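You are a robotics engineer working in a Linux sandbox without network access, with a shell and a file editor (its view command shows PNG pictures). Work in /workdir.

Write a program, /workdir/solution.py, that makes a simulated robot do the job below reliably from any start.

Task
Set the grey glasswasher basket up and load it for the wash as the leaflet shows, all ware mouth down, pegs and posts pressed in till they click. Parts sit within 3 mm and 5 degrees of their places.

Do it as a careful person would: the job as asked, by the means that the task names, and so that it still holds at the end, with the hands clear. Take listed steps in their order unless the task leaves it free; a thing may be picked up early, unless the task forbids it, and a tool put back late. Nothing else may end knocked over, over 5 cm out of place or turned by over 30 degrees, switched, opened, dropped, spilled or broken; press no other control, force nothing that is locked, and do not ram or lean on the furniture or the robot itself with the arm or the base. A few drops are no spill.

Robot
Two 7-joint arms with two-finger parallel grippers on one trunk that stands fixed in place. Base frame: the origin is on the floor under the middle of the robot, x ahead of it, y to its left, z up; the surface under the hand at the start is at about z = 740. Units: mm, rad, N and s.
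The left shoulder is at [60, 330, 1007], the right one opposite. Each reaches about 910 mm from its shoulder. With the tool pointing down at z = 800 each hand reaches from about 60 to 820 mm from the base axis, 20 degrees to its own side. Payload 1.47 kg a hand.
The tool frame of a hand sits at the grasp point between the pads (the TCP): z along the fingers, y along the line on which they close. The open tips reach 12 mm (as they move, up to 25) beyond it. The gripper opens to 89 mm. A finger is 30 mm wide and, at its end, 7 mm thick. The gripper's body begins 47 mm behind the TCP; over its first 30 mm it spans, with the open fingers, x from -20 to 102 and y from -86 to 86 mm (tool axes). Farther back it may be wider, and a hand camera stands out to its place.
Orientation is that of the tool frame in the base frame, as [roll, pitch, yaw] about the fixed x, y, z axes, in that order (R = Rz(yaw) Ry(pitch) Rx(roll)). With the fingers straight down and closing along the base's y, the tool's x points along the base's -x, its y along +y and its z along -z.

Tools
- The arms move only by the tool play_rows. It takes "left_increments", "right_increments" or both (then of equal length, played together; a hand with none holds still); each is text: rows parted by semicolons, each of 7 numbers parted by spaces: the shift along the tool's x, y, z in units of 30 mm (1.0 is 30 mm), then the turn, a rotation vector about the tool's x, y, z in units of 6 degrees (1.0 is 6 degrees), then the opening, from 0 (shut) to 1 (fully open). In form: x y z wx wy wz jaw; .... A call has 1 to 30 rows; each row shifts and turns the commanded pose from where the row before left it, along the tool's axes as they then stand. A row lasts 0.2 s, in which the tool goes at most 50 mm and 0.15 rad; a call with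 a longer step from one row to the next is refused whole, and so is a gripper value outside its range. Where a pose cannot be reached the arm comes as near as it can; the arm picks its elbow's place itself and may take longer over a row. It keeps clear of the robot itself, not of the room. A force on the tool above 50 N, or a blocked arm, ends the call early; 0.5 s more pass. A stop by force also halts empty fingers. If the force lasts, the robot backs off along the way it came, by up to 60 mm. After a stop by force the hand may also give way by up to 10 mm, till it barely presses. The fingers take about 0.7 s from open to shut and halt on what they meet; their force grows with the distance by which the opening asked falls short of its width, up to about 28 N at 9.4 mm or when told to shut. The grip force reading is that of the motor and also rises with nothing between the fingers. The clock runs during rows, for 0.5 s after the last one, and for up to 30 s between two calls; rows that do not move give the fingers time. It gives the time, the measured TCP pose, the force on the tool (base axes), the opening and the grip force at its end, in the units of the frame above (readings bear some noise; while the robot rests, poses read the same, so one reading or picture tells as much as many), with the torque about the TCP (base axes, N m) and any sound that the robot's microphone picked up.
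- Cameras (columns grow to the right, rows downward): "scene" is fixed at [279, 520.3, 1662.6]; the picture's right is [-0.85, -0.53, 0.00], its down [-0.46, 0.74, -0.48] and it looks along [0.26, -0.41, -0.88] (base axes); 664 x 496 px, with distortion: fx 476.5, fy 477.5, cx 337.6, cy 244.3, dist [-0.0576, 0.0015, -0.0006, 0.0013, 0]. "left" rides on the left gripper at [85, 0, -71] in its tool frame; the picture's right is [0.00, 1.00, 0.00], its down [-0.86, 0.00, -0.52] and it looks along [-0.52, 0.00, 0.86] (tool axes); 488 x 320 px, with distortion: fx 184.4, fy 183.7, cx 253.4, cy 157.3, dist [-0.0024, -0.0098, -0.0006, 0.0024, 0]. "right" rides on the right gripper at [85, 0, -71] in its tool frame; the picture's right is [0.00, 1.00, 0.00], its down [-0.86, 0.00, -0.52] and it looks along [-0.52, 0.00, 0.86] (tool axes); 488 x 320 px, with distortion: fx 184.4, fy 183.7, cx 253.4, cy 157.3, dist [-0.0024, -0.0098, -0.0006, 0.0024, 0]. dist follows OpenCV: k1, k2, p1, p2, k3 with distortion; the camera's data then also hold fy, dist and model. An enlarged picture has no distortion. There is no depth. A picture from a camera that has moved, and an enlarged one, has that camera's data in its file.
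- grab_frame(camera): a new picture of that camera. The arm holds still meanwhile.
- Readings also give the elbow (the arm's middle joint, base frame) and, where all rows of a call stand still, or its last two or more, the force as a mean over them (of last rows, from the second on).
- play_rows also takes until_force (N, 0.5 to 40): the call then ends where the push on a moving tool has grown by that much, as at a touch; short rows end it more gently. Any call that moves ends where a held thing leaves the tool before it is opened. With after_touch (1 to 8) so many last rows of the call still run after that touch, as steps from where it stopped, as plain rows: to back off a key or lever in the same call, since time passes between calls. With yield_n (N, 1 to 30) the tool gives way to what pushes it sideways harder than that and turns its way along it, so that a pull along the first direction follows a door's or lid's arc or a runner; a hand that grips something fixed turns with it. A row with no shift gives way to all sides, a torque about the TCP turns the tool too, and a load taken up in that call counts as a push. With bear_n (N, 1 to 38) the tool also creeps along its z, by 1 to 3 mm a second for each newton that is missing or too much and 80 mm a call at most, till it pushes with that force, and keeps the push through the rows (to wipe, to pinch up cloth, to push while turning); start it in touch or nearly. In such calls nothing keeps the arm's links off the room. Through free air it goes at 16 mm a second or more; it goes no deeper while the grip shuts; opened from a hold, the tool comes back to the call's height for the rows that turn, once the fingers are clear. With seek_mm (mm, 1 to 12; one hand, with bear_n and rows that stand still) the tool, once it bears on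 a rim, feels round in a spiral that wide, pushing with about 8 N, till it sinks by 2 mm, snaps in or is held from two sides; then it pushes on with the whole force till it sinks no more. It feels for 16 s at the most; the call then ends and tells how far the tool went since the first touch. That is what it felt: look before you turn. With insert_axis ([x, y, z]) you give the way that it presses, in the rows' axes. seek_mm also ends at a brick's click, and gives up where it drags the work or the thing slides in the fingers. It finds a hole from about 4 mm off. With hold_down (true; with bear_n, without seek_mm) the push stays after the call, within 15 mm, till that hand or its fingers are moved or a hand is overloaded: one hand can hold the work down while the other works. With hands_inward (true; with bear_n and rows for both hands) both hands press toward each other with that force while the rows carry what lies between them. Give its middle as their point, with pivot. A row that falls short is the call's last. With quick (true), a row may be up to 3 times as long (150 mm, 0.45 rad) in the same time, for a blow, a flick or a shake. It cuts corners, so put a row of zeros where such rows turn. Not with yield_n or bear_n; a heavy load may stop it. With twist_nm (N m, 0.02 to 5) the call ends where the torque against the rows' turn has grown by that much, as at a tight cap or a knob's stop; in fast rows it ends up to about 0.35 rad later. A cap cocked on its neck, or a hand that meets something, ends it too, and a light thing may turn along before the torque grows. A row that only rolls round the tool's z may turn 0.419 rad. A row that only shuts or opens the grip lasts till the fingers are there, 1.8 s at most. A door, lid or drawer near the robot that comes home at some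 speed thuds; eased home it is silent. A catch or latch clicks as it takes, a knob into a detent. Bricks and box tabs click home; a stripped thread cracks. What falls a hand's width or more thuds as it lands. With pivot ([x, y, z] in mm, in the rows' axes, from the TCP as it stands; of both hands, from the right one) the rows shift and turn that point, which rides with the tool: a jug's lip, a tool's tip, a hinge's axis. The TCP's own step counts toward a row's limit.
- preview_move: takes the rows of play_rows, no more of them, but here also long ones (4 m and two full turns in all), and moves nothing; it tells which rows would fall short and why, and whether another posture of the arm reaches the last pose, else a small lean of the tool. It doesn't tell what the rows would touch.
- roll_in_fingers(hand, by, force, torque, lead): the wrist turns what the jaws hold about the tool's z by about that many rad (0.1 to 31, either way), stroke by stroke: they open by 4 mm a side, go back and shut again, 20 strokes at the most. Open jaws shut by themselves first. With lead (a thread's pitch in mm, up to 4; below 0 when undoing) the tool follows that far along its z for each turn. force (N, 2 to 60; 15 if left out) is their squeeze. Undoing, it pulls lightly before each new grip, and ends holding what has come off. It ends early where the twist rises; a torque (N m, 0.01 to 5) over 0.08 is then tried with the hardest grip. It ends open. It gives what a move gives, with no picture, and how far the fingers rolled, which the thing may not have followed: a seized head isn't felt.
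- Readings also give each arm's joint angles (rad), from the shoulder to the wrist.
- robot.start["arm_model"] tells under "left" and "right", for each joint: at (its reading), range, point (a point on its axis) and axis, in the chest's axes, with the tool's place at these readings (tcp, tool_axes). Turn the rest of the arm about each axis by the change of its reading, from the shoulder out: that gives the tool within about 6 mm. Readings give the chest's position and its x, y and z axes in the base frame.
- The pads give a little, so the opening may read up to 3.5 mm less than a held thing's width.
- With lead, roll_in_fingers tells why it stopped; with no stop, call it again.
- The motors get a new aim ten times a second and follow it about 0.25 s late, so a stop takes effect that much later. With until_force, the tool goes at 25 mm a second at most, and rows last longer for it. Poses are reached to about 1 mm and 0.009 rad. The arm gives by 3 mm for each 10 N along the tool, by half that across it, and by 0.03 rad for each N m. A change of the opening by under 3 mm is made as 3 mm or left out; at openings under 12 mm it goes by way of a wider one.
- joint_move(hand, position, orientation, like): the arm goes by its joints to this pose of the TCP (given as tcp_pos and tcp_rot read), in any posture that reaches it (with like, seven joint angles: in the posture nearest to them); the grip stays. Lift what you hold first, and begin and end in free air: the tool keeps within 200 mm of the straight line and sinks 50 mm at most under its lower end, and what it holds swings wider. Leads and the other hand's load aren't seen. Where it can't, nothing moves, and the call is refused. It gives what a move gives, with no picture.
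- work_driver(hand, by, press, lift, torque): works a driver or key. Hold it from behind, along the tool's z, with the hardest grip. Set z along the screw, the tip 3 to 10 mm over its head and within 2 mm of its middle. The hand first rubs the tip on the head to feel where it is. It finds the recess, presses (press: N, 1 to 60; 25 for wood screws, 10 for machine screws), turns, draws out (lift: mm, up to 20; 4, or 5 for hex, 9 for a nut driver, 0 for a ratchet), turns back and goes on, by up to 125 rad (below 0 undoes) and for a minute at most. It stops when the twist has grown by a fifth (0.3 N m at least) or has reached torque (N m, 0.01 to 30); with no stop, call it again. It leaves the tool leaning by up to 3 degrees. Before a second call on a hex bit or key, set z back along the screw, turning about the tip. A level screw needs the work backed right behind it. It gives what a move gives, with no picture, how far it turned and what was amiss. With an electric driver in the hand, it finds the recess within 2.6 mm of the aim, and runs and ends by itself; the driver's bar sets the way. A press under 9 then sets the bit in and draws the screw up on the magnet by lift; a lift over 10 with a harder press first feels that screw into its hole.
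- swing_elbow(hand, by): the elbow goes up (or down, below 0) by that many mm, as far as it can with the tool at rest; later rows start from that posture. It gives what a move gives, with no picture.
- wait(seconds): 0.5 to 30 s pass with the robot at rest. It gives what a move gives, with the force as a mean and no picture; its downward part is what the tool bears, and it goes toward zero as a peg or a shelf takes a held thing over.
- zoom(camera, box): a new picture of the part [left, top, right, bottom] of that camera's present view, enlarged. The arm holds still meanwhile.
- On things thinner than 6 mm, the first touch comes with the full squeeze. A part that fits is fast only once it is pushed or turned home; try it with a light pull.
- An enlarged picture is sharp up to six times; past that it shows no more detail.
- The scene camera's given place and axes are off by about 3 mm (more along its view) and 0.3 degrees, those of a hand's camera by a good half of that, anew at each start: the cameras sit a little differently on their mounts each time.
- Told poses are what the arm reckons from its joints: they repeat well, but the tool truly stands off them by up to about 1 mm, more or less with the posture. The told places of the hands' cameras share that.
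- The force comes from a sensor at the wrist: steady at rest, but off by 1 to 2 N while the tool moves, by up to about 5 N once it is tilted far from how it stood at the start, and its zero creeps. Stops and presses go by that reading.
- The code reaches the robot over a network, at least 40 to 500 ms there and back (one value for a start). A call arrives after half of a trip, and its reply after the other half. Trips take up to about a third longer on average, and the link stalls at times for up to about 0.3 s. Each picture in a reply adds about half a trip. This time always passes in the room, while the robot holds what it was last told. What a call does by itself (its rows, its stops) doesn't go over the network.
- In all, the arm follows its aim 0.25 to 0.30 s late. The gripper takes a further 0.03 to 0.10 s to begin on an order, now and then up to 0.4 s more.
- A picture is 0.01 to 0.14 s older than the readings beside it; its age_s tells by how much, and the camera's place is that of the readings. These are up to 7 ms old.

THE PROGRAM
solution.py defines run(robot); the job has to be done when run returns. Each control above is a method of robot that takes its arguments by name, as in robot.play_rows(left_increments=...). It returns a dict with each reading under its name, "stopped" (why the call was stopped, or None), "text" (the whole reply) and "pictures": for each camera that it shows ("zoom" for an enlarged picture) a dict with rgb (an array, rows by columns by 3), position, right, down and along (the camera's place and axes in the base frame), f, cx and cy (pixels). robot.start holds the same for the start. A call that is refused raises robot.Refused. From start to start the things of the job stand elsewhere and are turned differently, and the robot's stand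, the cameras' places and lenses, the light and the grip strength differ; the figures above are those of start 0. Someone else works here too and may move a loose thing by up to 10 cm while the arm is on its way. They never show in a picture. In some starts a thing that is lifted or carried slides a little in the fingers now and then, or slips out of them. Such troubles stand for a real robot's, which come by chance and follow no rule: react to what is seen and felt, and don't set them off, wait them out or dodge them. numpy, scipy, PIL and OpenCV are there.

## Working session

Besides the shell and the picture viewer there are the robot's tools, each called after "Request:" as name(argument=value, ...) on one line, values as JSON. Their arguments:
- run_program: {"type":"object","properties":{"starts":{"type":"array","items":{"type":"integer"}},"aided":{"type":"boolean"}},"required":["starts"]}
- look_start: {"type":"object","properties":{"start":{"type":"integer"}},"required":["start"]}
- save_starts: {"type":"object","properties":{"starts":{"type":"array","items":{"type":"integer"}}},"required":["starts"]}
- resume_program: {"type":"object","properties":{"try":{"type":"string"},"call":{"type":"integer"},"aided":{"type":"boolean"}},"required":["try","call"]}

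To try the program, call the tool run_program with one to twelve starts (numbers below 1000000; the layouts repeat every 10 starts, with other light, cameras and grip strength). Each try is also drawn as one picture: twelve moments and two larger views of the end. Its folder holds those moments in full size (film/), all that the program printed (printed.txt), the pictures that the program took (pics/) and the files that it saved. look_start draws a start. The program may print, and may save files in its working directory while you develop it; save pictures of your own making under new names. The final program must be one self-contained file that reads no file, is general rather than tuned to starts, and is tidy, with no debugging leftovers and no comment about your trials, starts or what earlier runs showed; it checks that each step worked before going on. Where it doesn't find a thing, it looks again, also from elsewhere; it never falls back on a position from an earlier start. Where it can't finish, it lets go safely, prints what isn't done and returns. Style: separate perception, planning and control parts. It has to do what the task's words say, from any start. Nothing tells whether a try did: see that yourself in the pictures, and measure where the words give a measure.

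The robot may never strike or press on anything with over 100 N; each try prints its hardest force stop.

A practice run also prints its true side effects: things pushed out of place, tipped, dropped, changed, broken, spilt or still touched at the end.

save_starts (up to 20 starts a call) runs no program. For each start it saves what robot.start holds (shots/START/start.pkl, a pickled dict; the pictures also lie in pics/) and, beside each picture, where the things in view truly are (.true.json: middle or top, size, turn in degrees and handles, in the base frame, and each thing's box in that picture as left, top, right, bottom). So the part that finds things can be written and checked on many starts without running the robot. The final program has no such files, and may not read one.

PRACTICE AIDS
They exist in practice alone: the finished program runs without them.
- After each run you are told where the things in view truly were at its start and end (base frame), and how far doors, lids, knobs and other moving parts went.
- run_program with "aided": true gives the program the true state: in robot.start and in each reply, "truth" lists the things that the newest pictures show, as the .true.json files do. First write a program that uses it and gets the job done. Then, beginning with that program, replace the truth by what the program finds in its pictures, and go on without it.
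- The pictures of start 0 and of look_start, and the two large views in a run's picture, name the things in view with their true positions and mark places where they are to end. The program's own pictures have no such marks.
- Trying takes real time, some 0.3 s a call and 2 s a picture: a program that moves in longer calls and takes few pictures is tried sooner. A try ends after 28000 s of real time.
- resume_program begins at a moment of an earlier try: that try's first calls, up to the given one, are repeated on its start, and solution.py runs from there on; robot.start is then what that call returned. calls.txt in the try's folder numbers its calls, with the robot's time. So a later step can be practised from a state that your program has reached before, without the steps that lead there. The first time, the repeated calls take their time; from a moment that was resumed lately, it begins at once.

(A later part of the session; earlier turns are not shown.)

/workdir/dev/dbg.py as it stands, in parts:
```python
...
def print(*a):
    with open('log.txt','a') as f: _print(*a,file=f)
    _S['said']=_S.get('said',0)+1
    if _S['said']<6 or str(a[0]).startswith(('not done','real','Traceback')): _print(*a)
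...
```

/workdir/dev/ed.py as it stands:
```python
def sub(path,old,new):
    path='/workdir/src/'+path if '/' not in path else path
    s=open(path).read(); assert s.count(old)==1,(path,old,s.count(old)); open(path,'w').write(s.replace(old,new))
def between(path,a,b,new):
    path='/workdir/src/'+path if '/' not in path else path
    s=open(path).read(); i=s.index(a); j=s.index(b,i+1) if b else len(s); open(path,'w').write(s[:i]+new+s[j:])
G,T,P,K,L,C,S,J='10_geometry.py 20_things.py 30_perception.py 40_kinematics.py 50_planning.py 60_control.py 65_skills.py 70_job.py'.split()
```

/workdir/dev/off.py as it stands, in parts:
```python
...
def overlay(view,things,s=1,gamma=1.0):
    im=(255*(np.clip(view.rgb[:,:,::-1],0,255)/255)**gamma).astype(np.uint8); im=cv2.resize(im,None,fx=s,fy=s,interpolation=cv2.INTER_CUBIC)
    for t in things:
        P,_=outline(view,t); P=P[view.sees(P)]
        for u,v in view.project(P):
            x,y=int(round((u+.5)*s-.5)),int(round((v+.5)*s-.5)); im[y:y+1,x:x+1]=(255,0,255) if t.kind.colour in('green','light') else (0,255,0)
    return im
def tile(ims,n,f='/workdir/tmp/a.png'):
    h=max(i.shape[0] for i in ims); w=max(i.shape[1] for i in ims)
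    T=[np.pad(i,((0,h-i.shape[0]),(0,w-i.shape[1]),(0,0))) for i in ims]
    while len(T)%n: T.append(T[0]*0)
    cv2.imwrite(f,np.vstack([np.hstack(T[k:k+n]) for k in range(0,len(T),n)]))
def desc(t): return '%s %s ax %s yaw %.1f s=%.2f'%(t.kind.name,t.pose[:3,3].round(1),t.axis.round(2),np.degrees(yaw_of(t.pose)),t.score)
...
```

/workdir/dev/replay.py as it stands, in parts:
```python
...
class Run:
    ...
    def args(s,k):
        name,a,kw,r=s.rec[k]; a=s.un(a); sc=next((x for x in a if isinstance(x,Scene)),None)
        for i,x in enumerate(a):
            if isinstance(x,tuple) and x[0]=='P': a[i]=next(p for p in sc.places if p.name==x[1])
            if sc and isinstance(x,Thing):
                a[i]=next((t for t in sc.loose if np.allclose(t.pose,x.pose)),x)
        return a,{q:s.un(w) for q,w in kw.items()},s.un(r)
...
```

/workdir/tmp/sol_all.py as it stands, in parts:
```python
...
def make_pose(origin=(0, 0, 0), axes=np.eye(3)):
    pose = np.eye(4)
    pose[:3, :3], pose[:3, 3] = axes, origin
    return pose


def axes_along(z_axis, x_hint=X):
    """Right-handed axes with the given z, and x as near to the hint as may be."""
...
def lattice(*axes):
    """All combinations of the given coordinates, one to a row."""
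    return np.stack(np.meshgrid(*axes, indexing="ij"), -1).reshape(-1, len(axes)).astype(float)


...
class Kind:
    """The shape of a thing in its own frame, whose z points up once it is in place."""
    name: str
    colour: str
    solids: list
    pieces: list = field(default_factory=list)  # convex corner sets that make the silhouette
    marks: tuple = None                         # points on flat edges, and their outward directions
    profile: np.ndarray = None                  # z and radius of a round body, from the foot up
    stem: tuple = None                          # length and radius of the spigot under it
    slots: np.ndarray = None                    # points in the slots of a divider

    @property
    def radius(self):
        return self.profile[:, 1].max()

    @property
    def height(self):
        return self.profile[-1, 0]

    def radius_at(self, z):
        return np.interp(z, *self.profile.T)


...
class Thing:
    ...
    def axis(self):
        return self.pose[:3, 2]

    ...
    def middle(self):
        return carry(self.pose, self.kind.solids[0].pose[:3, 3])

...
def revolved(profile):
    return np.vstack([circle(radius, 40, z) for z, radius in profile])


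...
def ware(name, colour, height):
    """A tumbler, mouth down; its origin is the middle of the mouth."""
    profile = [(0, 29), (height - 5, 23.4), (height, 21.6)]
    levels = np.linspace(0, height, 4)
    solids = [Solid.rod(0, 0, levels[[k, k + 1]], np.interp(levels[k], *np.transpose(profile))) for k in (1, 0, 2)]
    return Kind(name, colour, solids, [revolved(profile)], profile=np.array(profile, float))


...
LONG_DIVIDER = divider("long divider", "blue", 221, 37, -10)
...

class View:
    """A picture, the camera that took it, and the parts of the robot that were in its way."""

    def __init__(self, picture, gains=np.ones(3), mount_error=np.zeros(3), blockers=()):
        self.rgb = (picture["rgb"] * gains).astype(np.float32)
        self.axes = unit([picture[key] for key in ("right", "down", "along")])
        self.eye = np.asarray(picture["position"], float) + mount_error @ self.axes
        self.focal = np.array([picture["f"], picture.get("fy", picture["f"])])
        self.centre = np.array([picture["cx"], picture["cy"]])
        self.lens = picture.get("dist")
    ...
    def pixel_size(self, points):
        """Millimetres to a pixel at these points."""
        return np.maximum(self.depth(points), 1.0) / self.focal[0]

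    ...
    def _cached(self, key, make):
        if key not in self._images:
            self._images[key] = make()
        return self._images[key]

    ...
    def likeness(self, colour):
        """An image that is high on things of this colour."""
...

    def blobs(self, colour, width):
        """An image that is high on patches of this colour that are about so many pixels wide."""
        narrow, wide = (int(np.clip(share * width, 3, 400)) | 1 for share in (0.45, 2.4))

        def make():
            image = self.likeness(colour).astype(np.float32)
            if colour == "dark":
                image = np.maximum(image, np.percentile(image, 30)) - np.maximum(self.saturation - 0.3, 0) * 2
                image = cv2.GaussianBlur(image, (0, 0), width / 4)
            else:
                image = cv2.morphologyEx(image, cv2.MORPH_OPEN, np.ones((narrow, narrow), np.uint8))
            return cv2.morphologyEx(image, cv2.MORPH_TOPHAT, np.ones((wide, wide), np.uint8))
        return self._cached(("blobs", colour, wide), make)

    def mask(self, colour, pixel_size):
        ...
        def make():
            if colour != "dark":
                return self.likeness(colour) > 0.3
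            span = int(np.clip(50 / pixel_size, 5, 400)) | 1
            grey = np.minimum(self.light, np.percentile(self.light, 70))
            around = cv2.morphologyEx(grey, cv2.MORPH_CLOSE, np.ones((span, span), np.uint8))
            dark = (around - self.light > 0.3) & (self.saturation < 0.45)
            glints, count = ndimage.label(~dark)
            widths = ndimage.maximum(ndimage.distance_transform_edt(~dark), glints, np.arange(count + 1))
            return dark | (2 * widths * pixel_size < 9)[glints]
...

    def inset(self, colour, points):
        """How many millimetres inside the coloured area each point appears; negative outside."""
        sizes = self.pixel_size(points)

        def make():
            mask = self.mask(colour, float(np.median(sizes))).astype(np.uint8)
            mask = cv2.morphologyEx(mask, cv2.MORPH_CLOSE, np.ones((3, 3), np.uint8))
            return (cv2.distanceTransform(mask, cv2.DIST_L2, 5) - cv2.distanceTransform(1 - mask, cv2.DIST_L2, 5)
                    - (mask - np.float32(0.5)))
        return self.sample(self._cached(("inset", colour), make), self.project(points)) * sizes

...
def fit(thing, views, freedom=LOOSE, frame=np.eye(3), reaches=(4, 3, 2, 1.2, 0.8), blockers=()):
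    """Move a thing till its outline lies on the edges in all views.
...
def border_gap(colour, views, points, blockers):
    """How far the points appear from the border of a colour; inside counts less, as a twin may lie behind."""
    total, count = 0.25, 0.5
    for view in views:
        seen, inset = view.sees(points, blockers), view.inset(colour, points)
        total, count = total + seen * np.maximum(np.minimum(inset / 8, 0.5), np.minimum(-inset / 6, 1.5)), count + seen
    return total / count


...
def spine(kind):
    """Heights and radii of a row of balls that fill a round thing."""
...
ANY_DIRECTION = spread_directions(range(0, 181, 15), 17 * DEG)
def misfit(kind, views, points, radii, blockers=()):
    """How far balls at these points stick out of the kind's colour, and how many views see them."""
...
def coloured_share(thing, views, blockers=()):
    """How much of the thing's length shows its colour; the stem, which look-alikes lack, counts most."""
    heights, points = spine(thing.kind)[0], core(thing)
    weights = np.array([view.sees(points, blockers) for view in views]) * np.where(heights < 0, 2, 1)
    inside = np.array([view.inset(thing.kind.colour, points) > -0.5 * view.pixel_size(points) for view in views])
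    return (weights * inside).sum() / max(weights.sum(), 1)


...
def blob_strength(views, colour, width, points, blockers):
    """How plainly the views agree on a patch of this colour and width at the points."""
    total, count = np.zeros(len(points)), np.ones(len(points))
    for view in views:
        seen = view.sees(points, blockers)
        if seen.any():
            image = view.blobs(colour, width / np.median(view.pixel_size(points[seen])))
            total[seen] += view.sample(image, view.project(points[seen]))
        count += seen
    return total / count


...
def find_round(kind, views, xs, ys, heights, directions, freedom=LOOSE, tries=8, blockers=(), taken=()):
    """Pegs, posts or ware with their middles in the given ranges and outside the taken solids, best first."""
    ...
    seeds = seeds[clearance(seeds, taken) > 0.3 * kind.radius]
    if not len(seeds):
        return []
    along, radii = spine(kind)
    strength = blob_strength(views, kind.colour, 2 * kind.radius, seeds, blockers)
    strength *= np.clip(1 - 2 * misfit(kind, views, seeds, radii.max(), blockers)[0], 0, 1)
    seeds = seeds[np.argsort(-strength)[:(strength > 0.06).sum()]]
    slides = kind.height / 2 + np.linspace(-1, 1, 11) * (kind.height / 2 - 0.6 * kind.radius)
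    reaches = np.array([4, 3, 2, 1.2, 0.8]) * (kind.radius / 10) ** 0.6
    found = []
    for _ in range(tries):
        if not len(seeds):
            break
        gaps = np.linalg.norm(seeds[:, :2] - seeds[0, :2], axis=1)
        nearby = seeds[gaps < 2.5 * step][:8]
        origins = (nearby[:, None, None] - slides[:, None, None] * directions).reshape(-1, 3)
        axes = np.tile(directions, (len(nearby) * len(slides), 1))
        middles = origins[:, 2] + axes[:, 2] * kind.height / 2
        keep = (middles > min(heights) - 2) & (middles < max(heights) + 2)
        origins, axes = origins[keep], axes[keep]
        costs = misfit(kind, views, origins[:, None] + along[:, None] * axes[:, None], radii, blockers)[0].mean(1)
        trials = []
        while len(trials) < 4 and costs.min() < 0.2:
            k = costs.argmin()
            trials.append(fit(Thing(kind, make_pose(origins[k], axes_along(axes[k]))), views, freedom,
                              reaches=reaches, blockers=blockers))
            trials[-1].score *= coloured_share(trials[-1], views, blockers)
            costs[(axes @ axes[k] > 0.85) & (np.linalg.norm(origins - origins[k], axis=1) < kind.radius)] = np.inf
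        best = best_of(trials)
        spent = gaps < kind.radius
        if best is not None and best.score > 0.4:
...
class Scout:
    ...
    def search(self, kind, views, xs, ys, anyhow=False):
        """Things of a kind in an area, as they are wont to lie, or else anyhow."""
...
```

```bash
cd /workdir/dev; cat > /tmp/a1.py <<'E'
from replay import *
ims=[]
rng=np.random.default_rng(0)
out={}
for s,k,c in ((40,352,(478,292,783)),(41,268,(541,282,782)),(41,309,(624,80,786)),(41,371,(550,14,803)),(43,270,(610,65,810)),(43,335,(675,70,815)),(46,679,(378,320,772)),(48,456,(560,215,785))):
    r=Run('025_start%d'%s); a,kw,res=r.args(k); kind,views=a[:2]; bl=a[8]
    along,radii=spine(kind)
    M=np.array(c)+lattice(np.arange(-30,31,6),np.arange(-30,31,6),np.arange(-18,19,6))
    D=ANY_DIRECTION
    P=M[:,None,None]+(along-kind.height/2)[None,None,:,None]*D[None,:,None]
    cost=np.concatenate([misfit(kind,views,p,radii,bl)[0].mean(-1) for p in np.array_split(P,8)])
    best=None
    for n in range(14):
        i,j=np.unravel_index(cost.argmin(),cost.shape); c0=cost[i,j]
        cost[np.ix_(np.linalg.norm(M-M[i],axis=1)<14,D@D[j]>0.9)]=9
        t=fit(Thing(kind,make_pose(M[i]-D[j]*kind.height/2,axes_along(D[j]))),views,(30,30,30,1,1,1),reaches=(12,10,8,6,4,3,2,1.2),blockers=bl)
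        if best is None or t.score>best.score: best=t; nb=(n,c0)
    print(s,k,desc(best),best.middle,nb,coloured_share(best,views,bl),[desc(t) for t in res]); out[s,k]=best.pose
    ims+=[cv2.resize(overlay(v,[best],1),None,fx=0.9,fy=0.9,interpolation=cv2.INTER_AREA) for v in a[1][1:]]
tile(ims,4); pickle.dump(out,open('/workdir/tmp/fallen.pkl','wb'))
E
PYTHONPATH=.:$PYTHONPATH python /tmp/a1.py
```

```text
40 352 amber glass [471.8 285.2 748.4] ax [0.   0.19 0.98] yaw -58.3 s=0.95 [471.99 292.27 784.7 ] (9, np.float64(0.040810378868620815)) 0.9047619047619048 ['amber glass [468.4 280.3 742.7] ax [0.31 0.44 0.84] yaw -23.3 s=0.53']
41 268 red beaker [556.6 258.  727.3] ax [-0.31  0.33  0.89] yaw 20.7 s=0.28 [544.81 270.36 761.2 ] (6, np.float64(0.1314355535166479)) 0.0 []
41 309 red beaker [627.8  80.8 824.2] ax [-0.03 -0.   -1.  ] yaw 15.8 s=0.84 [626.74  80.68 786.18] (0, np.float64(0.14289132220491066)) 0.6666666666666666 ['red beaker [633.7 189.6 749.9] ax [ 0.02 -0.01  1.  ] yaw -21.2 s=0.47']
41 371 green glass [581.7  14.3 778.9] ax [-0.78 -0.02  0.63] yaw -84.7 s=0.63 [550.54  13.47 804.04] (2, np.float64(0.01120169842001048)) 1.0 ['green glass [581.7  14.1 778.8] ax [-0.78 -0.01  0.63] yaw 19.6 s=0.64']
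43 270 red beaker [580.5  70.7 781.6] ax [ 0.8  -0.01  0.59] yaw -104.1 s=0.72 [611.06  70.4  804.17] (12, np.float64(0.13878644396858963)) 0.6666666666666666 []
43 335 red beaker [696.3  67.1 779.2] ax [-0.51 -0.    0.86] yaw -30.8 s=0.69 [676.8   67.05 811.75] (4, np.float64(0.04383115919204709)) 1.0 ['red beaker [697.5  72.9 788.7] ax [-0.62 -0.15  0.77] yaw -12.2 s=0.44']
46 679 red beaker [380.1 301.6 767.8] ax [-0.5   0.85 -0.14] yaw 20.7 s=0.43 [360.98 334.06 762.68] (9, np.float64(0.0952771094377072)) 0.8571428571428571 []
48 456 green glass [496.  198.8 760.1] ax [ 1.   -0.07  0.07] yaw -67.8 s=0.13 [535.77 196.13 763.01] (0, np.float64(0.15)) 0.0 []
```

View /workdir/tmp/a.png

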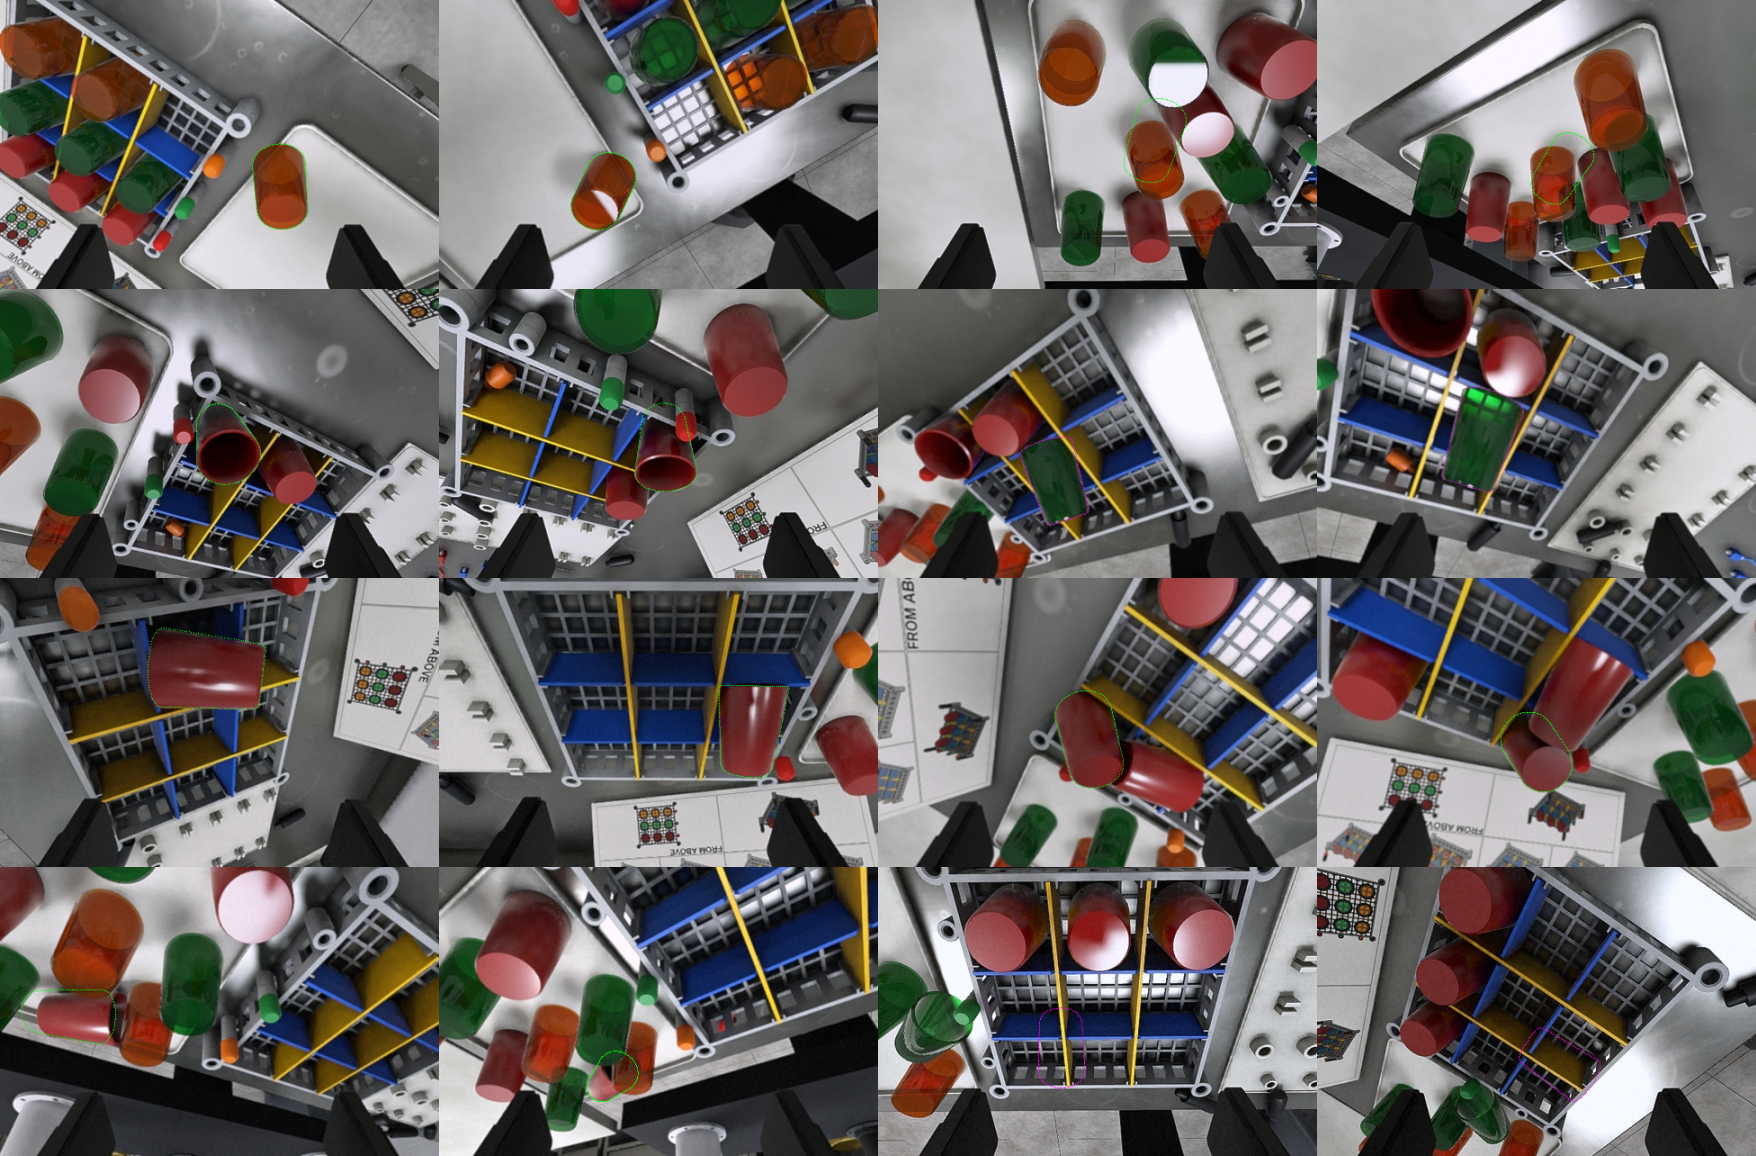

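```bash
cd /workdir/runs; grep -h -c "" 023_start6*/printed.txt | tr '\n' ' '; grep -H "slipped" 023*/printed.txt | cut -c1-120; cat > /tmp/a2.py <<'E'
import glob,re
for f in sorted(glob.glob('/workdir/runs/0[12]*/log.txt')):
    L=[re.sub(' +',' ',l) for l in open(f).read().split('\n')]
    for i,l in enumerate(L):
        if 'has slipped' in l and 'INJECT' not in L[i-1]:
            j=max(k for k in range(i) if '] > ' in L[k])
            print(f.split('/')[3],L[j][:45],'|',L[i-1][12:70],'|',L[i+1][12:110])
E
python /tmp/a2.py; ls -d */log.txt | cut -c1-3 | uniq -c
```

```text
1 0 1 1 1 0 1 1 1 1 023_start60/printed.txt:right red beaker: the red beaker has slipped from the fingers
023_start68/printed.txt:making room: the post has slipped from the fingers
021_start55 [ 1090 #554] > seat left middle green glass < |  ~ play_rows stopped in row 6 (left hand): the held thing  |  > look_round <green glass [646.2 332.5 845. ] ax[-0. 0.01 1. ] yaw9.2 s0.81>
021_start55 [ 1870 #948] > hand_over right <T [ 520. -120 |  ~ play_rows heard: thud | stopped in row 14 (right hand): |  > look_round <post [ 519.3 -120. 890.1] ax[-0. 0.77 0.64] yaw6.5 s0.98>
021_start56 [ 240 #122] > seat right left cross divider < | ~ play_rows stopped in row 4 (right hand): the held thing  | > look_round <cross divider [ 634. -232.5 873.5] ax[ 0.01 -0. 1. ] yaw90.1 s0.95>
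021_start58 [ 1327 #699] > seat left left amber glass <T  |  ~ play_rows stopped in row 1 (left hand): the held thing  |  > mend left amber glass
025_start40 [ 1980 #919] > hand_over left <T [ 574.6 -119 |  ~ play_rows stopped in row 6 (left hand): the held thing  |  > look_round <post [ 573.9 -170.4 857.3] ax[ 1. -0.07 -0.01] yaw88.0 s0.96>
025_start44 [ 2210 #1046] > hand_over right <T [ 625.3 -2 | ] ~ play_rows heard: thud | stopped in row 15 (right hand) | ] > look_round <post [ 570.8 -244.8 872.5] ax[ 0.84 -0.53 -0.08] yaw57.2 s0.86>
     10 019
      1 020
     10 021
     10 022
     10 025
      1 026
```

```bash
cd /workdir/dev; cp -r ../src ../src_025; grep -n "\.inset(\|\.blobs(\|\.mask(\|blob_strength(" ../src/*.py; cat > e8.py <<'E'
from replay import *
import glob,re
cases=[]
for f in sorted(glob.glob('/workdir/runs/02[125]*/log.txt')):
    r=None
    for l in open(f):
        g=re.search(r'find_round r(\d+) (red beaker|green glass|amber glass)',l)
        if g and (('[[0. 0. 1.]]' in l)==(sys.argv[1]=='up')): cases.append((f.split('/')[3],int(g[1])))
if sys.argv[1]=='up': cases=cases[::4]
if sys.argv[1]=='few': cases=[('025_start%d'%s,k) for s,k in ((40,352),(40,356),(41,309),(41,371),(41,426),(43,270),(43,301),(43,335),(46,679),(48,456))]
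R={}
for n,k in cases:
    if n not in R: R={n:Run(n)}
    r=R[n]
    try: a,kw,res=r.args(k)
    except Exception: continue
    t0=time.time(); new=find_round(*a,**kw)
    f=lambda L:' '.join('%s%s%.2f'%(t.middle.round(0),'' if sys.argv[1]=='up' else t.axis.round(1),t.score) for t in L)
    if sys.argv[1]!='up' or len(new)!=len(res) or any(min(np.linalg.norm(t.middle-u.middle)+40*abs(t.score-u.score) for u in res)>3 for t in new):
        print(n,k,a[0].name[:5],'%.0fs'%(time.time()-t0),'OLD',f(res),'NEW',f(new),flush=True)
print(len(cases))
E
cat > /tmp/e.py <<'E'
from ed import *
sub(P,'''    def blobs(self, colour, width):
        """An image that is high on patches of this colour that are about so many pixels wide."""
        narrow, wide = (int(np.clip(share * width, 3, 400)) | 1 for share in (0.45, 2.4))

        def make():
            image = self.likeness(colour).astype(np.float32)
            if colour == "dark":
                image = np.maximum(image, np.percentile(image, 30)) - np.maximum(self.saturation - 0.3, 0) * 2
                image = cv2.GaussianBlur(image, (0, 0), width / 4)
            else:
                image = cv2.morphologyEx(image, cv2.MORPH_OPEN, np.ones((narrow, narrow), np.uint8))
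            return cv2.morphologyEx(image, cv2.MORPH_TOPHAT, np.ones((wide, wide), np.uint8))
        return self._cached(("blobs", colour, wide), make)
''','''    def blobs(self, kind, pixel_size):
        """An image that is high on patches that have about the colour and the width of a round kind."""
        width = 2 * kind.radius / pixel_size

        def make():
            image = self.likeness(kind.colour).astype(np.float32)
            if kind.glint:
                image = cv2.morphologyEx(image, cv2.MORPH_CLOSE, square(kind.glint / pixel_size))
            if kind.colour == "dark":
                image = np.maximum(image, np.percentile(image, 30)) - np.maximum(self.saturation - 0.3, 0) * 2
                image = cv2.GaussianBlur(image, (0, 0), width / 4)
            else:
                image = cv2.morphologyEx(image, cv2.MORPH_OPEN, square(0.45 * width))
            return cv2.morphologyEx(image, cv2.MORPH_TOPHAT, square(2.4 * width))
        return self._cached(("blobs", kind, round(width)), make)
''')
sub(P,'''class View:
''','''def square(pixels):
    """A filter's window of about this width."""
    return np.ones((int(np.clip(pixels, 3, 400)) | 1,) * 2, np.uint8)


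class View:
''')
sub(P,'''            span = int(np.clip(50 / pixel_size, 5, 400)) | 1
''','')
sub(P,'np.ones((span, span), np.uint8))','square(50 / pixel_size))')
sub(P,'''    def inset(self, colour, points):
        """How many millimetres inside the coloured area each point appears; negative outside."""
        sizes = self.pixel_size(points)

        def make():
            mask = self.mask(colour, float(np.median(sizes))).astype(np.uint8)
            mask = cv2.morphologyEx(mask, cv2.MORPH_CLOSE, np.ones((3, 3), np.uint8))
''','''    def inset(self, kind, points):
        """How many millimetres inside the area of the kind's colour each point appears; negative outside."""
        sizes = self.pixel_size(points)

        def make():
            mask = self.mask(kind.colour, np.median(sizes)).astype(np.uint8)
            mask = cv2.morphologyEx(mask, cv2.MORPH_CLOSE, square(kind.glint / np.median(sizes)))
''')
sub(P,'("inset", colour)','("inset", kind)')
sub(T,'''in the slots of a divider
''','''in the slots of a divider
    glint: float = 0.0                          # how wide a patch of mirrored light may hide its colour
''')
sub(T,'''[revolved(profile)], profile=np.array(profile, float))''','''[revolved(profile)], profile=np.array(profile, float), glint=18.0)''')
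E
PYTHONPATH=.:$PYTHONPATH python /tmp/e.py; grep -n "border_gap(" ../src/*.py
```

```text
../src/30_perception.py:132:            mask = self.mask(colour, float(np.median(sizes))).astype(np.uint8)
../src/30_perception.py:416:        seen, inset = view.sees(points, blockers), view.inset(colour, points)
../src/30_perception.py:425:    seeds = seeds[sum(np.abs(view.inset(kind.colour, seeds)) < 3 for view in views) > 1]
../src/30_perception.py:525:        out = np.clip(radii - view.inset(kind.colour, points), 0, 1.2 * kind.radius) / kind.radius
../src/30_perception.py:534:    inside = np.array([view.inset(thing.kind.colour, points) > -0.5 * view.pixel_size(points) for view in views])
../src/30_perception.py:561:def blob_strength(views, colour, width, points, blockers):
../src/30_perception.py:567:            image = view.blobs(colour, width / np.median(view.pixel_size(points[seen])))
../src/30_perception.py:590:    seeds = seeds[np.any([view.inset(kind.colour, seeds) > 0.3 * kind.radius for view in views], 0)]
../src/30_perception.py:595:    strength = blob_strength(views, kind.colour, 2 * kind.radius, seeds, blockers)
../src/30_perception.py:657:    insets = np.array([np.where(view.sees(spots), view.inset("blue", spots), np.inf) for view in views]).min(0)
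../src/30_perception.py:418:def border_gap(colour, views, points, blockers):
../src/30_perception.py:435:    seeds = seeds[np.argsort(border_gap(kind.colour, views, seeds, blockers))[:400]]
../src/30_perception.py:445:        return border_gap(kind.colour, views, points, blockers).mean(-1) + sunk
```

```bash
cd /workdir/dev; cat > /tmp/e.py <<'E'
from ed import *
p='/workdir/src/'+P; s=open(p).read()
for a,b in (('view.inset(colour, points)','view.inset(kind, points)'),('inset(kind.colour,','inset(kind,'),('inset(thing.kind.colour,','inset(thing.kind,'),('view.inset("blue"','view.inset(LONG_DIVIDER'),('border_gap(colour,','border_gap(kind,'),('border_gap(kind.colour,','border_gap(kind,'),
 ('blob_strength(views, colour, width, points','blob_strength(kind, views, points'),('view.blobs(colour, width / np.median','view.blobs(kind, np.median'),('blob_strength(views, kind.colour, 2 * kind.radius, seeds','blob_strength(kind, views, seeds'),
 ('a patch of this colour and width',"a patch of the kind's colour and width"),('the border of a colour; inside',"the border of its colour; inside"),
 ('    reaches = np.array([4, 3, 2, 1.2, 0.8]) * (kind.radius / 10) ** 0.6\n','''    reaches = np.array([4, 3, 2, 1.2, 0.8]) * (kind.radius / 10) ** 0.6
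    starts = 4
    if not kind.stem and len(directions) > 1:   # the squat outline of ware tells little of how it is turned
        starts, reaches = 16, np.r_[12, 10, reaches]
'''),('while len(trials) < 4 and','while len(trials) < starts and')):
    assert a in s,a; s=s.replace(a,b)
open(p,'w').write(s)
E
PYTHONPATH=.:$PYTHONPATH python /tmp/e.py; PYTHONPATH=.:$PYTHONPATH python e8.py few;  PYTHONPATH=.:$PYTHONPATH python e8.py up | cut -c1-330
```

```text
025_start40 352 amber 3s OLD [480. 296. 774.][0.3 0.4 0.8]0.53 NEW [472. 292. 785.][0.  0.2 1. ]0.95
025_start40 356 amber 10s OLD  NEW [472. 292. 785.][0.  0.2 1. ]0.76
025_start41 309 red b 4s OLD [635. 189. 788.][ 0. -0.  1.]0.47 NEW [636. 188. 782.][-0. -0.  1.]0.85 [627.  81. 786.][-0.  0. -1.]0.83
025_start41 371 green 3s OLD [550.  14. 804.][-0.8 -0.   0.6]0.64 NEW [550.  13. 802.][-0.8 -0.   0.6]0.64
025_start41 426 green 8s OLD [565. 118. 815.][0.2 1.  0. ]0.63 [541.  25. 800.][0.8 0.5 0.4]0.42 NEW [537.  25. 803.][-0.8 -0.1  0.6]0.67 [565. 118. 814.][0.2 1.  0. ]0.64 [547.  87. 756.][0.2 0.9 0.3]0.61
025_start43 270 red b 3s OLD  NEW [611.  70. 804.][0.8 0.  0.6]0.70
025_start43 301 red b 9s OLD [605.  65. 807.][-0.9  0.1 -0.3]0.52 NEW [679.  78. 807.][-0.   0.8  0.6]0.82 [607.  70. 805.][ 0.9 -0.   0.4]0.68
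025_start43 335 red b 9s OLD [674.  67. 818.][-0.6 -0.2  0.8]0.44 NEW [677.  67. 812.][-0.5 -0.   0.9]0.69
025_start46 679 red b 5s OLD  NEW [577. 245. 783.][ 0. -0.  1.]0.55 [373. 319. 766.][-0.5  0.9  0.1]0.47
025_start48 456 green 2s OLD  NEW [581. 318. 782.][ 0.3 -0.9  0.3]0.43
10
025_start40 351 amber 0s OLD  NEW [472. 297. 783.]0.43
025_start46 775 amber 0s OLD [477. 322. 781.]0.98 [572. 401. 781.]0.87 NEW [477. 322. 781.]0.98 [572. 401. 781.]0.86 [406. 257. 781.]0.76
025_start48 483 green 0s OLD [605. 368. 784.]0.54 NEW 
49
```

```bash
cd /workdir/dev; PYTHONPATH=.:$PYTHONPATH timeout 570 python e8.py all | sed 's/  */ /g; s/_start/_/' | cut -c1-300
```

```text
021_51 226 red b 2s OLD [534. 351. 780.][-0. -0. 1.]0.66 NEW [535. 351. 780.][-0. -0. 1.]0.66
021_54 289 green 0s OLD NEW 
021_55 272 green 3s OLD [748. 423. 785.][-0.2 -0.1 1. ]0.64 [664. 366. 783.][0.2 0.2 1. ]0.43 NEW [744. 419. 785.][-0. -0. 1.]0.95 [658. 359. 784.][-0. -0. 1.]0.65
021_56 381 amber 2s OLD NEW [383. 240. 779.][-0. -0. 1.]1.00
021_58 375 amber 5s OLD [542. 235. 794.][0.4 0.5 0.8]0.68 NEW [542. 235. 794.][0.4 0.5 0.8]0.71
021_58 383 amber 6s OLD [538. 226. 784.][0.4 0.6 0.7]0.52 NEW [543. 234. 793.][0.4 0.5 0.8]0.80
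021_58 393 amber 4s OLD [540. 231. 789.][0.4 0.5 0.8]0.63 NEW [543. 234. 793.][0.4 0.5 0.8]0.75
021_58 401 amber 9s OLD [539. 231. 785.][0.4 0.5 0.7]0.65 NEW [543. 234. 793.][0.4 0.5 0.7]0.68 [541. 151. 798.][ 0.2 -0.1 1. ]0.50
021_58 405 amber 5s OLD [543. 234. 794.][0.4 0.5 0.8]0.84 NEW [543. 234. 794.][0.4 0.5 0.8]0.85 [538. 150. 796.][ 0.2 -0. 1. ]0.43
021_58 415 amber 6s OLD [543. 233. 794.][0.4 0.5 0.8]0.83 NEW [543. 233. 794.][0.4 0.5 0.8]0.85 [540. 150. 795.][ 0.1 -0. 1. ]0.49
021_58 425 amber 6s OLD [543. 233. 794.][0.4 0.5 0.8]0.83 NEW [543. 233. 794.][0.4 0.5 0.8]0.83 [550. 150. 798.][-0.4 0. 0.9]0.45
021_58 435 amber 5s OLD [543. 234. 794.][0.4 0.5 0.8]0.85 NEW [543. 233. 794.][0.3 0.6 0.8]0.87
021_58 445 amber 4s OLD [543. 234. 794.][0.4 0.5 0.8]0.83 NEW [543. 234. 794.][0.4 0.5 0.8]0.83
021_58 455 amber 5s OLD [542. 234. 794.][0.4 0.5 0.8]0.82 NEW [543. 234. 794.][0.4 0.5 0.7]0.84
021_58 465 amber 4s OLD [542. 235. 794.][0.4 0.5 0.7]0.84 [540. 150. 795.][ 0.1 -0. 1. ]0.50 NEW [542. 235. 794.][0.4 0.5 0.7]0.84
021_58 475 amber 4s OLD [543. 235. 794.][0.4 0.5 0.7]0.86 NEW [542. 235. 794.][0.4 0.5 0.7]0.85 [550. 143. 800.][-0.4 0.3 0.9]0.44
021_58 485 amber 6s OLD [542. 235. 794.][0.4 0.5 0.7]0.82 NEW [543. 235. 794.][0.4 0.5 0.7]0.83
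021_58 495 amber 5s OLD [542. 235. 794.][0.4 0.5 0.7]0.83 NEW [542. 235. 794.][0.4 0.5 0.7]0.83
021_58 505 amber 5s OLD [543. 235. 794.][0.4 0.5 0.7]0.82 NEW [543. 235. 794.][0.4 0.5 0.7]0.85 [551. 151. 798.][-0.4 -0. 0.9]0.48
021_58 515 amber 5s OLD [542. 235. 794.][0.4 0.5 0.7]0.82 NEW [542. 235. 794.][0.4 0.5 0.7]0.81 [539. 151. 795.][ 0.1 -0. 1. ]0.50
021_58 525 amber 4s OLD [543. 235. 794.][0.4 0.5 0.8]0.83 NEW [543. 235. 794.][0.4 0.5 0.8]0.84 [537. 162. 797.][ 0.2 -0.5 0.9]0.40
021_58 535 amber 6s OLD [542. 235. 794.][0.4 0.5 0.8]0.81 NEW [542. 235. 794.][0.4 0.5 0.8]0.83
021_58 545 amber 6s OLD [542. 235. 794.][0.4 0.5 0.7]0.85 NEW [542. 235. 794.][0.4 0.5 0.7]0.85 [540. 150. 795.][ 0.1 -0. 1. ]0.49
021_58 555 amber 6s OLD [542. 235. 795.][0.4 0.5 0.7]0.82 NEW [542. 235. 795.][0.4 0.5 0.7]0.83 [540. 150. 795.][0.1 0. 1. ]0.47
021_58 565 amber 6s OLD [543. 235. 794.][0.4 0.6 0.7]0.81 NEW [543. 235. 794.][0.4 0.6 0.7]0.83
021_58 575 amber 4s OLD [539. 237. 796.][0.5 0.5 0.7]0.60 NEW [543. 235. 794.][0.4 0.6 0.7]0.83 [540. 150. 795.][ 0.1 -0. 1. ]0.50
021_58 580 amber 20s OLD [532. 217. 773.][-0.3 -0.7 -0.7]0.41 NEW [542. 235. 795.][0.4 0.6 0.7]0.67
021_58 582 amber 17s OLD [537. 227. 785.][0.4 0.5 0.7]0.50 NEW [543. 235. 794.][0.4 0.6 0.7]0.71
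025_40 352 amber 2s OLD [480. 296. 774.][0.3 0.4 0.8]0.53 NEW [472. 292. 785.][0. 0.2 1. ]0.95
025_40 356 amber 8s OLD NEW [472. 292. 785.][0. 0.2 1. ]0.76
025_40 361 amber 13s OLD [472. 293. 785.][0. 0.2 1. ]0.85 NEW [472. 293. 785.][0. 0.2 1. ]0.88 [483. 58. 784.][-0.3 0.9 0.3]0.42
025_41 268 red b 4s OLD NEW [585. 238. 782.][-0. 0. 1.]0.75 [437. 271. 782.][0. 0. 1.]0.66 [637. 193. 792.][ 0.3 0.3 -0.9]0.45
025_41 309 red b 3s OLD [635. 189. 788.][ 0. -0. 1.]0.47 NEW [636. 188. 782.][-0. -0. 1.]0.85 [627. 81. 786.][-0. 0. -1.]0.83
025_41 339 red b 1s OLD NEW [556. 350. 782.][0. 0. 1.]0.69
025_41 371 green 3s OLD [550. 14. 804.][-0.8 -0. 0.6]0.64 NEW [550. 13. 802.][-0.8 -0. 0.6]0.64
025_41 426 green 8s OLD [565. 118. 815.][0.2 1. 0. ]0.63 [541. 25. 800.][0.8 0.5 0.4]0.42 NEW [537. 25. 803.][-0.8 -0.1 0.6]0.67 [565. 118. 814.][0.2 1. 0. ]0.64 [547. 87. 756.][0.2 0.9 0.3]0.61
025_41 432 green 11s OLD [539. 25. 804.][-0.8 -0.1 0.5]0.46 [564. 118. 813.][0.3 0.9 0.1]0.46 NEW [566. 118. 815.][0.3 1. 0.1]0.64 [539. 25. 802.][-0.8 -0.1 0.6]0.60
025_41 434 green 20s OLD [539. 26. 802.][-0.8 -0.1 0.6]0.64 [566. 118. 816.][0.2 1. 0. ]0.58 NEW [539. 26. 802.][-0.8 -0. 0.6]0.66 [567. 118. 816.][0.2 1. 0. ]0.63
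025_41 437 green 8s OLD [563. 118. 812.][0.3 0.9 0.2]0.49 NEW [538. 24. 805.][-0.8 0. 0.6]0.67 [566. 118. 815.][0.3 1. 0.1]0.63
025_41 439 green 12s OLD [566. 119. 808.][0.3 0.9 0.4]0.42 NEW [539. 25. 805.][-0.8 -0. 0.6]0.65 [567. 118. 816.][0.2 1. 0. ]0.64
025_41 568 amber 1s OLD NEW 
025_42 466 amber 2s OLD NEW [422. 139. 780.][ 0. -0. 1.]0.62
025_43 270 red b 4s OLD NEW [611. 70. 804.][0.8 0. 0.6]0.70
025_43 301 red b 13s OLD [605. 65. 807.][-0.9 0.1 -0.3]0.52 NEW [679. 78. 807.][-0. 0.8 0.6]0.82 [607. 70. 805.][ 0.9 -0. 0.4]0.68
025_43 308 red b 22s OLD [609. 68. 805.][ 0.9 -0.1 0.4]0.53 NEW [607. 69. 805.][0.9 0. 0.5]0.65 [678. 78. 806.][-0.1 0.8 0.6]0.61
025_43 311 red b 13s OLD NEW [608. 69. 805.][ 0.9 -0. 0.4]0.71 [678. 78. 805.][-0. 0.8 0.6]0.67
025_43 314 red b 15s OLD [619. 68. 809.][ 0.9 -0. 0.3]0.43 NEW [607. 69. 804.][ 0.9 -0. 0.4]0.71 [678. 78. 806.][-0. 0.8 0.6]0.66
025_43 317 red b 13s OLD [679. 78. 805.][-0.1 0.8 0.6]0.61 [606. 70. 805.][ 0.9 -0.1 0.3]0.52 NEW [608. 69. 804.][0.9 0. 0.4]0.72 [678. 78. 805.][-0.1 0.8 0.6]0.67
025_43 335 red b 9s OLD [674. 67. 818.][-0.6 -0.2 0.8]0.44 NEW [677. 67. 812.][-0.5 -0. 0.9]0.69
025_43 457 green 1s OLD NEW [662. 230. 783.][-0. 0. 1.]0.83
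025_44 294 red b 2s OLD NEW [480. 283. 782.][-0. -0. 1.]0.75 [584. 357. 788.][0.1 0.2 1. ]0.50
025_44 418 amber 2s OLD [583. 282. 783.][0.2 0. 1. ]0.42 NEW [577. 282. 780.][ 0. -0. 1.]0.83 [476. 204. 781.][ 0. -0. 1.]0.71
025_46 679 red b 3s OLD NEW [577. 245. 783.][ 0. -0. 1.]0.55 [373. 319. 766.][-0.5 0.9 0.1]0.47
025_46 717 red b 10s OLD NEW [376. 319. 770.][-0.5 0.9 -0.1]0.53
025_46 719 red b 9s OLD NEW [372. 317. 770.][-0.5 0.9 -0.1]0.56
025_46 776 amber 3s OLD [409. 257. 754.][-0.2 -0. -1. ]0.41 NEW [477. 322. 781.][0. 0. 1.]0.98 [407. 257. 781.][0. 0. 1.]0.79
025_46 827 amber 3s OLD NEW [406. 257. 781.][ 0. -0. 1.]0.52 [434. 53. 808.][-0.3 -0.8 -0.6]0.45
025_46 836 amber 2s OLD NEW [406. 257. 781.][ 0. -0. 1.]0.83
025_47 304 green 2s OLD NEW [564. 192. 784.][0. 0. 1.]0.90 [653. 234. 784.][-0. -0. 1.]0.88
025_48 413 red b 1s OLD NEW [669. 380. 782.][0. 0. 1.]0.86
025_48 456 green 1s OLD NEW [581. 318. 782.][ 0.3 -0.9 0.3]0.43
025_48 484 green 3s OLD [568. 337. 768.][-0.8 0.6 0.1]0.45 NEW [567. 334. 777.][-0.6 0.7 -0.3]0.69
025_48 490 green 8s OLD [605. 369. 785.][0. 0. 1.]0.67 [567. 331. 770.][ 0.7 -0.7 0.2]0.43 NEW [605. 369. 785.][0. 0. 1.]0.66 [566. 335. 775.][-0.6 0.7 -0.3]0.64
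025_48 513 green 4s OLD NEW [615. 374. 770.][-0.8 0.5 -0. ]0.83
025_48 515 green 5s OLD [615. 374. 769.][-0.8 0.5 -0.1]0.80 NEW [615. 374. 770.][-0.8 0.5 -0.1]0.84
025_49 274 red b 3s OLD [647. 200. 782.][-0. -0. 1.]0.82 NEW [647. 201. 782.][-0. -0. 1.]0.81
025_49 369 amber 2s OLD [453. 316. 781.][ 0.5 -0.1 0.8]0.45 NEW [469. 314. 780.][-0. 0. 1.]0.92
025_49 398 amber 0s OLD NEW 
68
```

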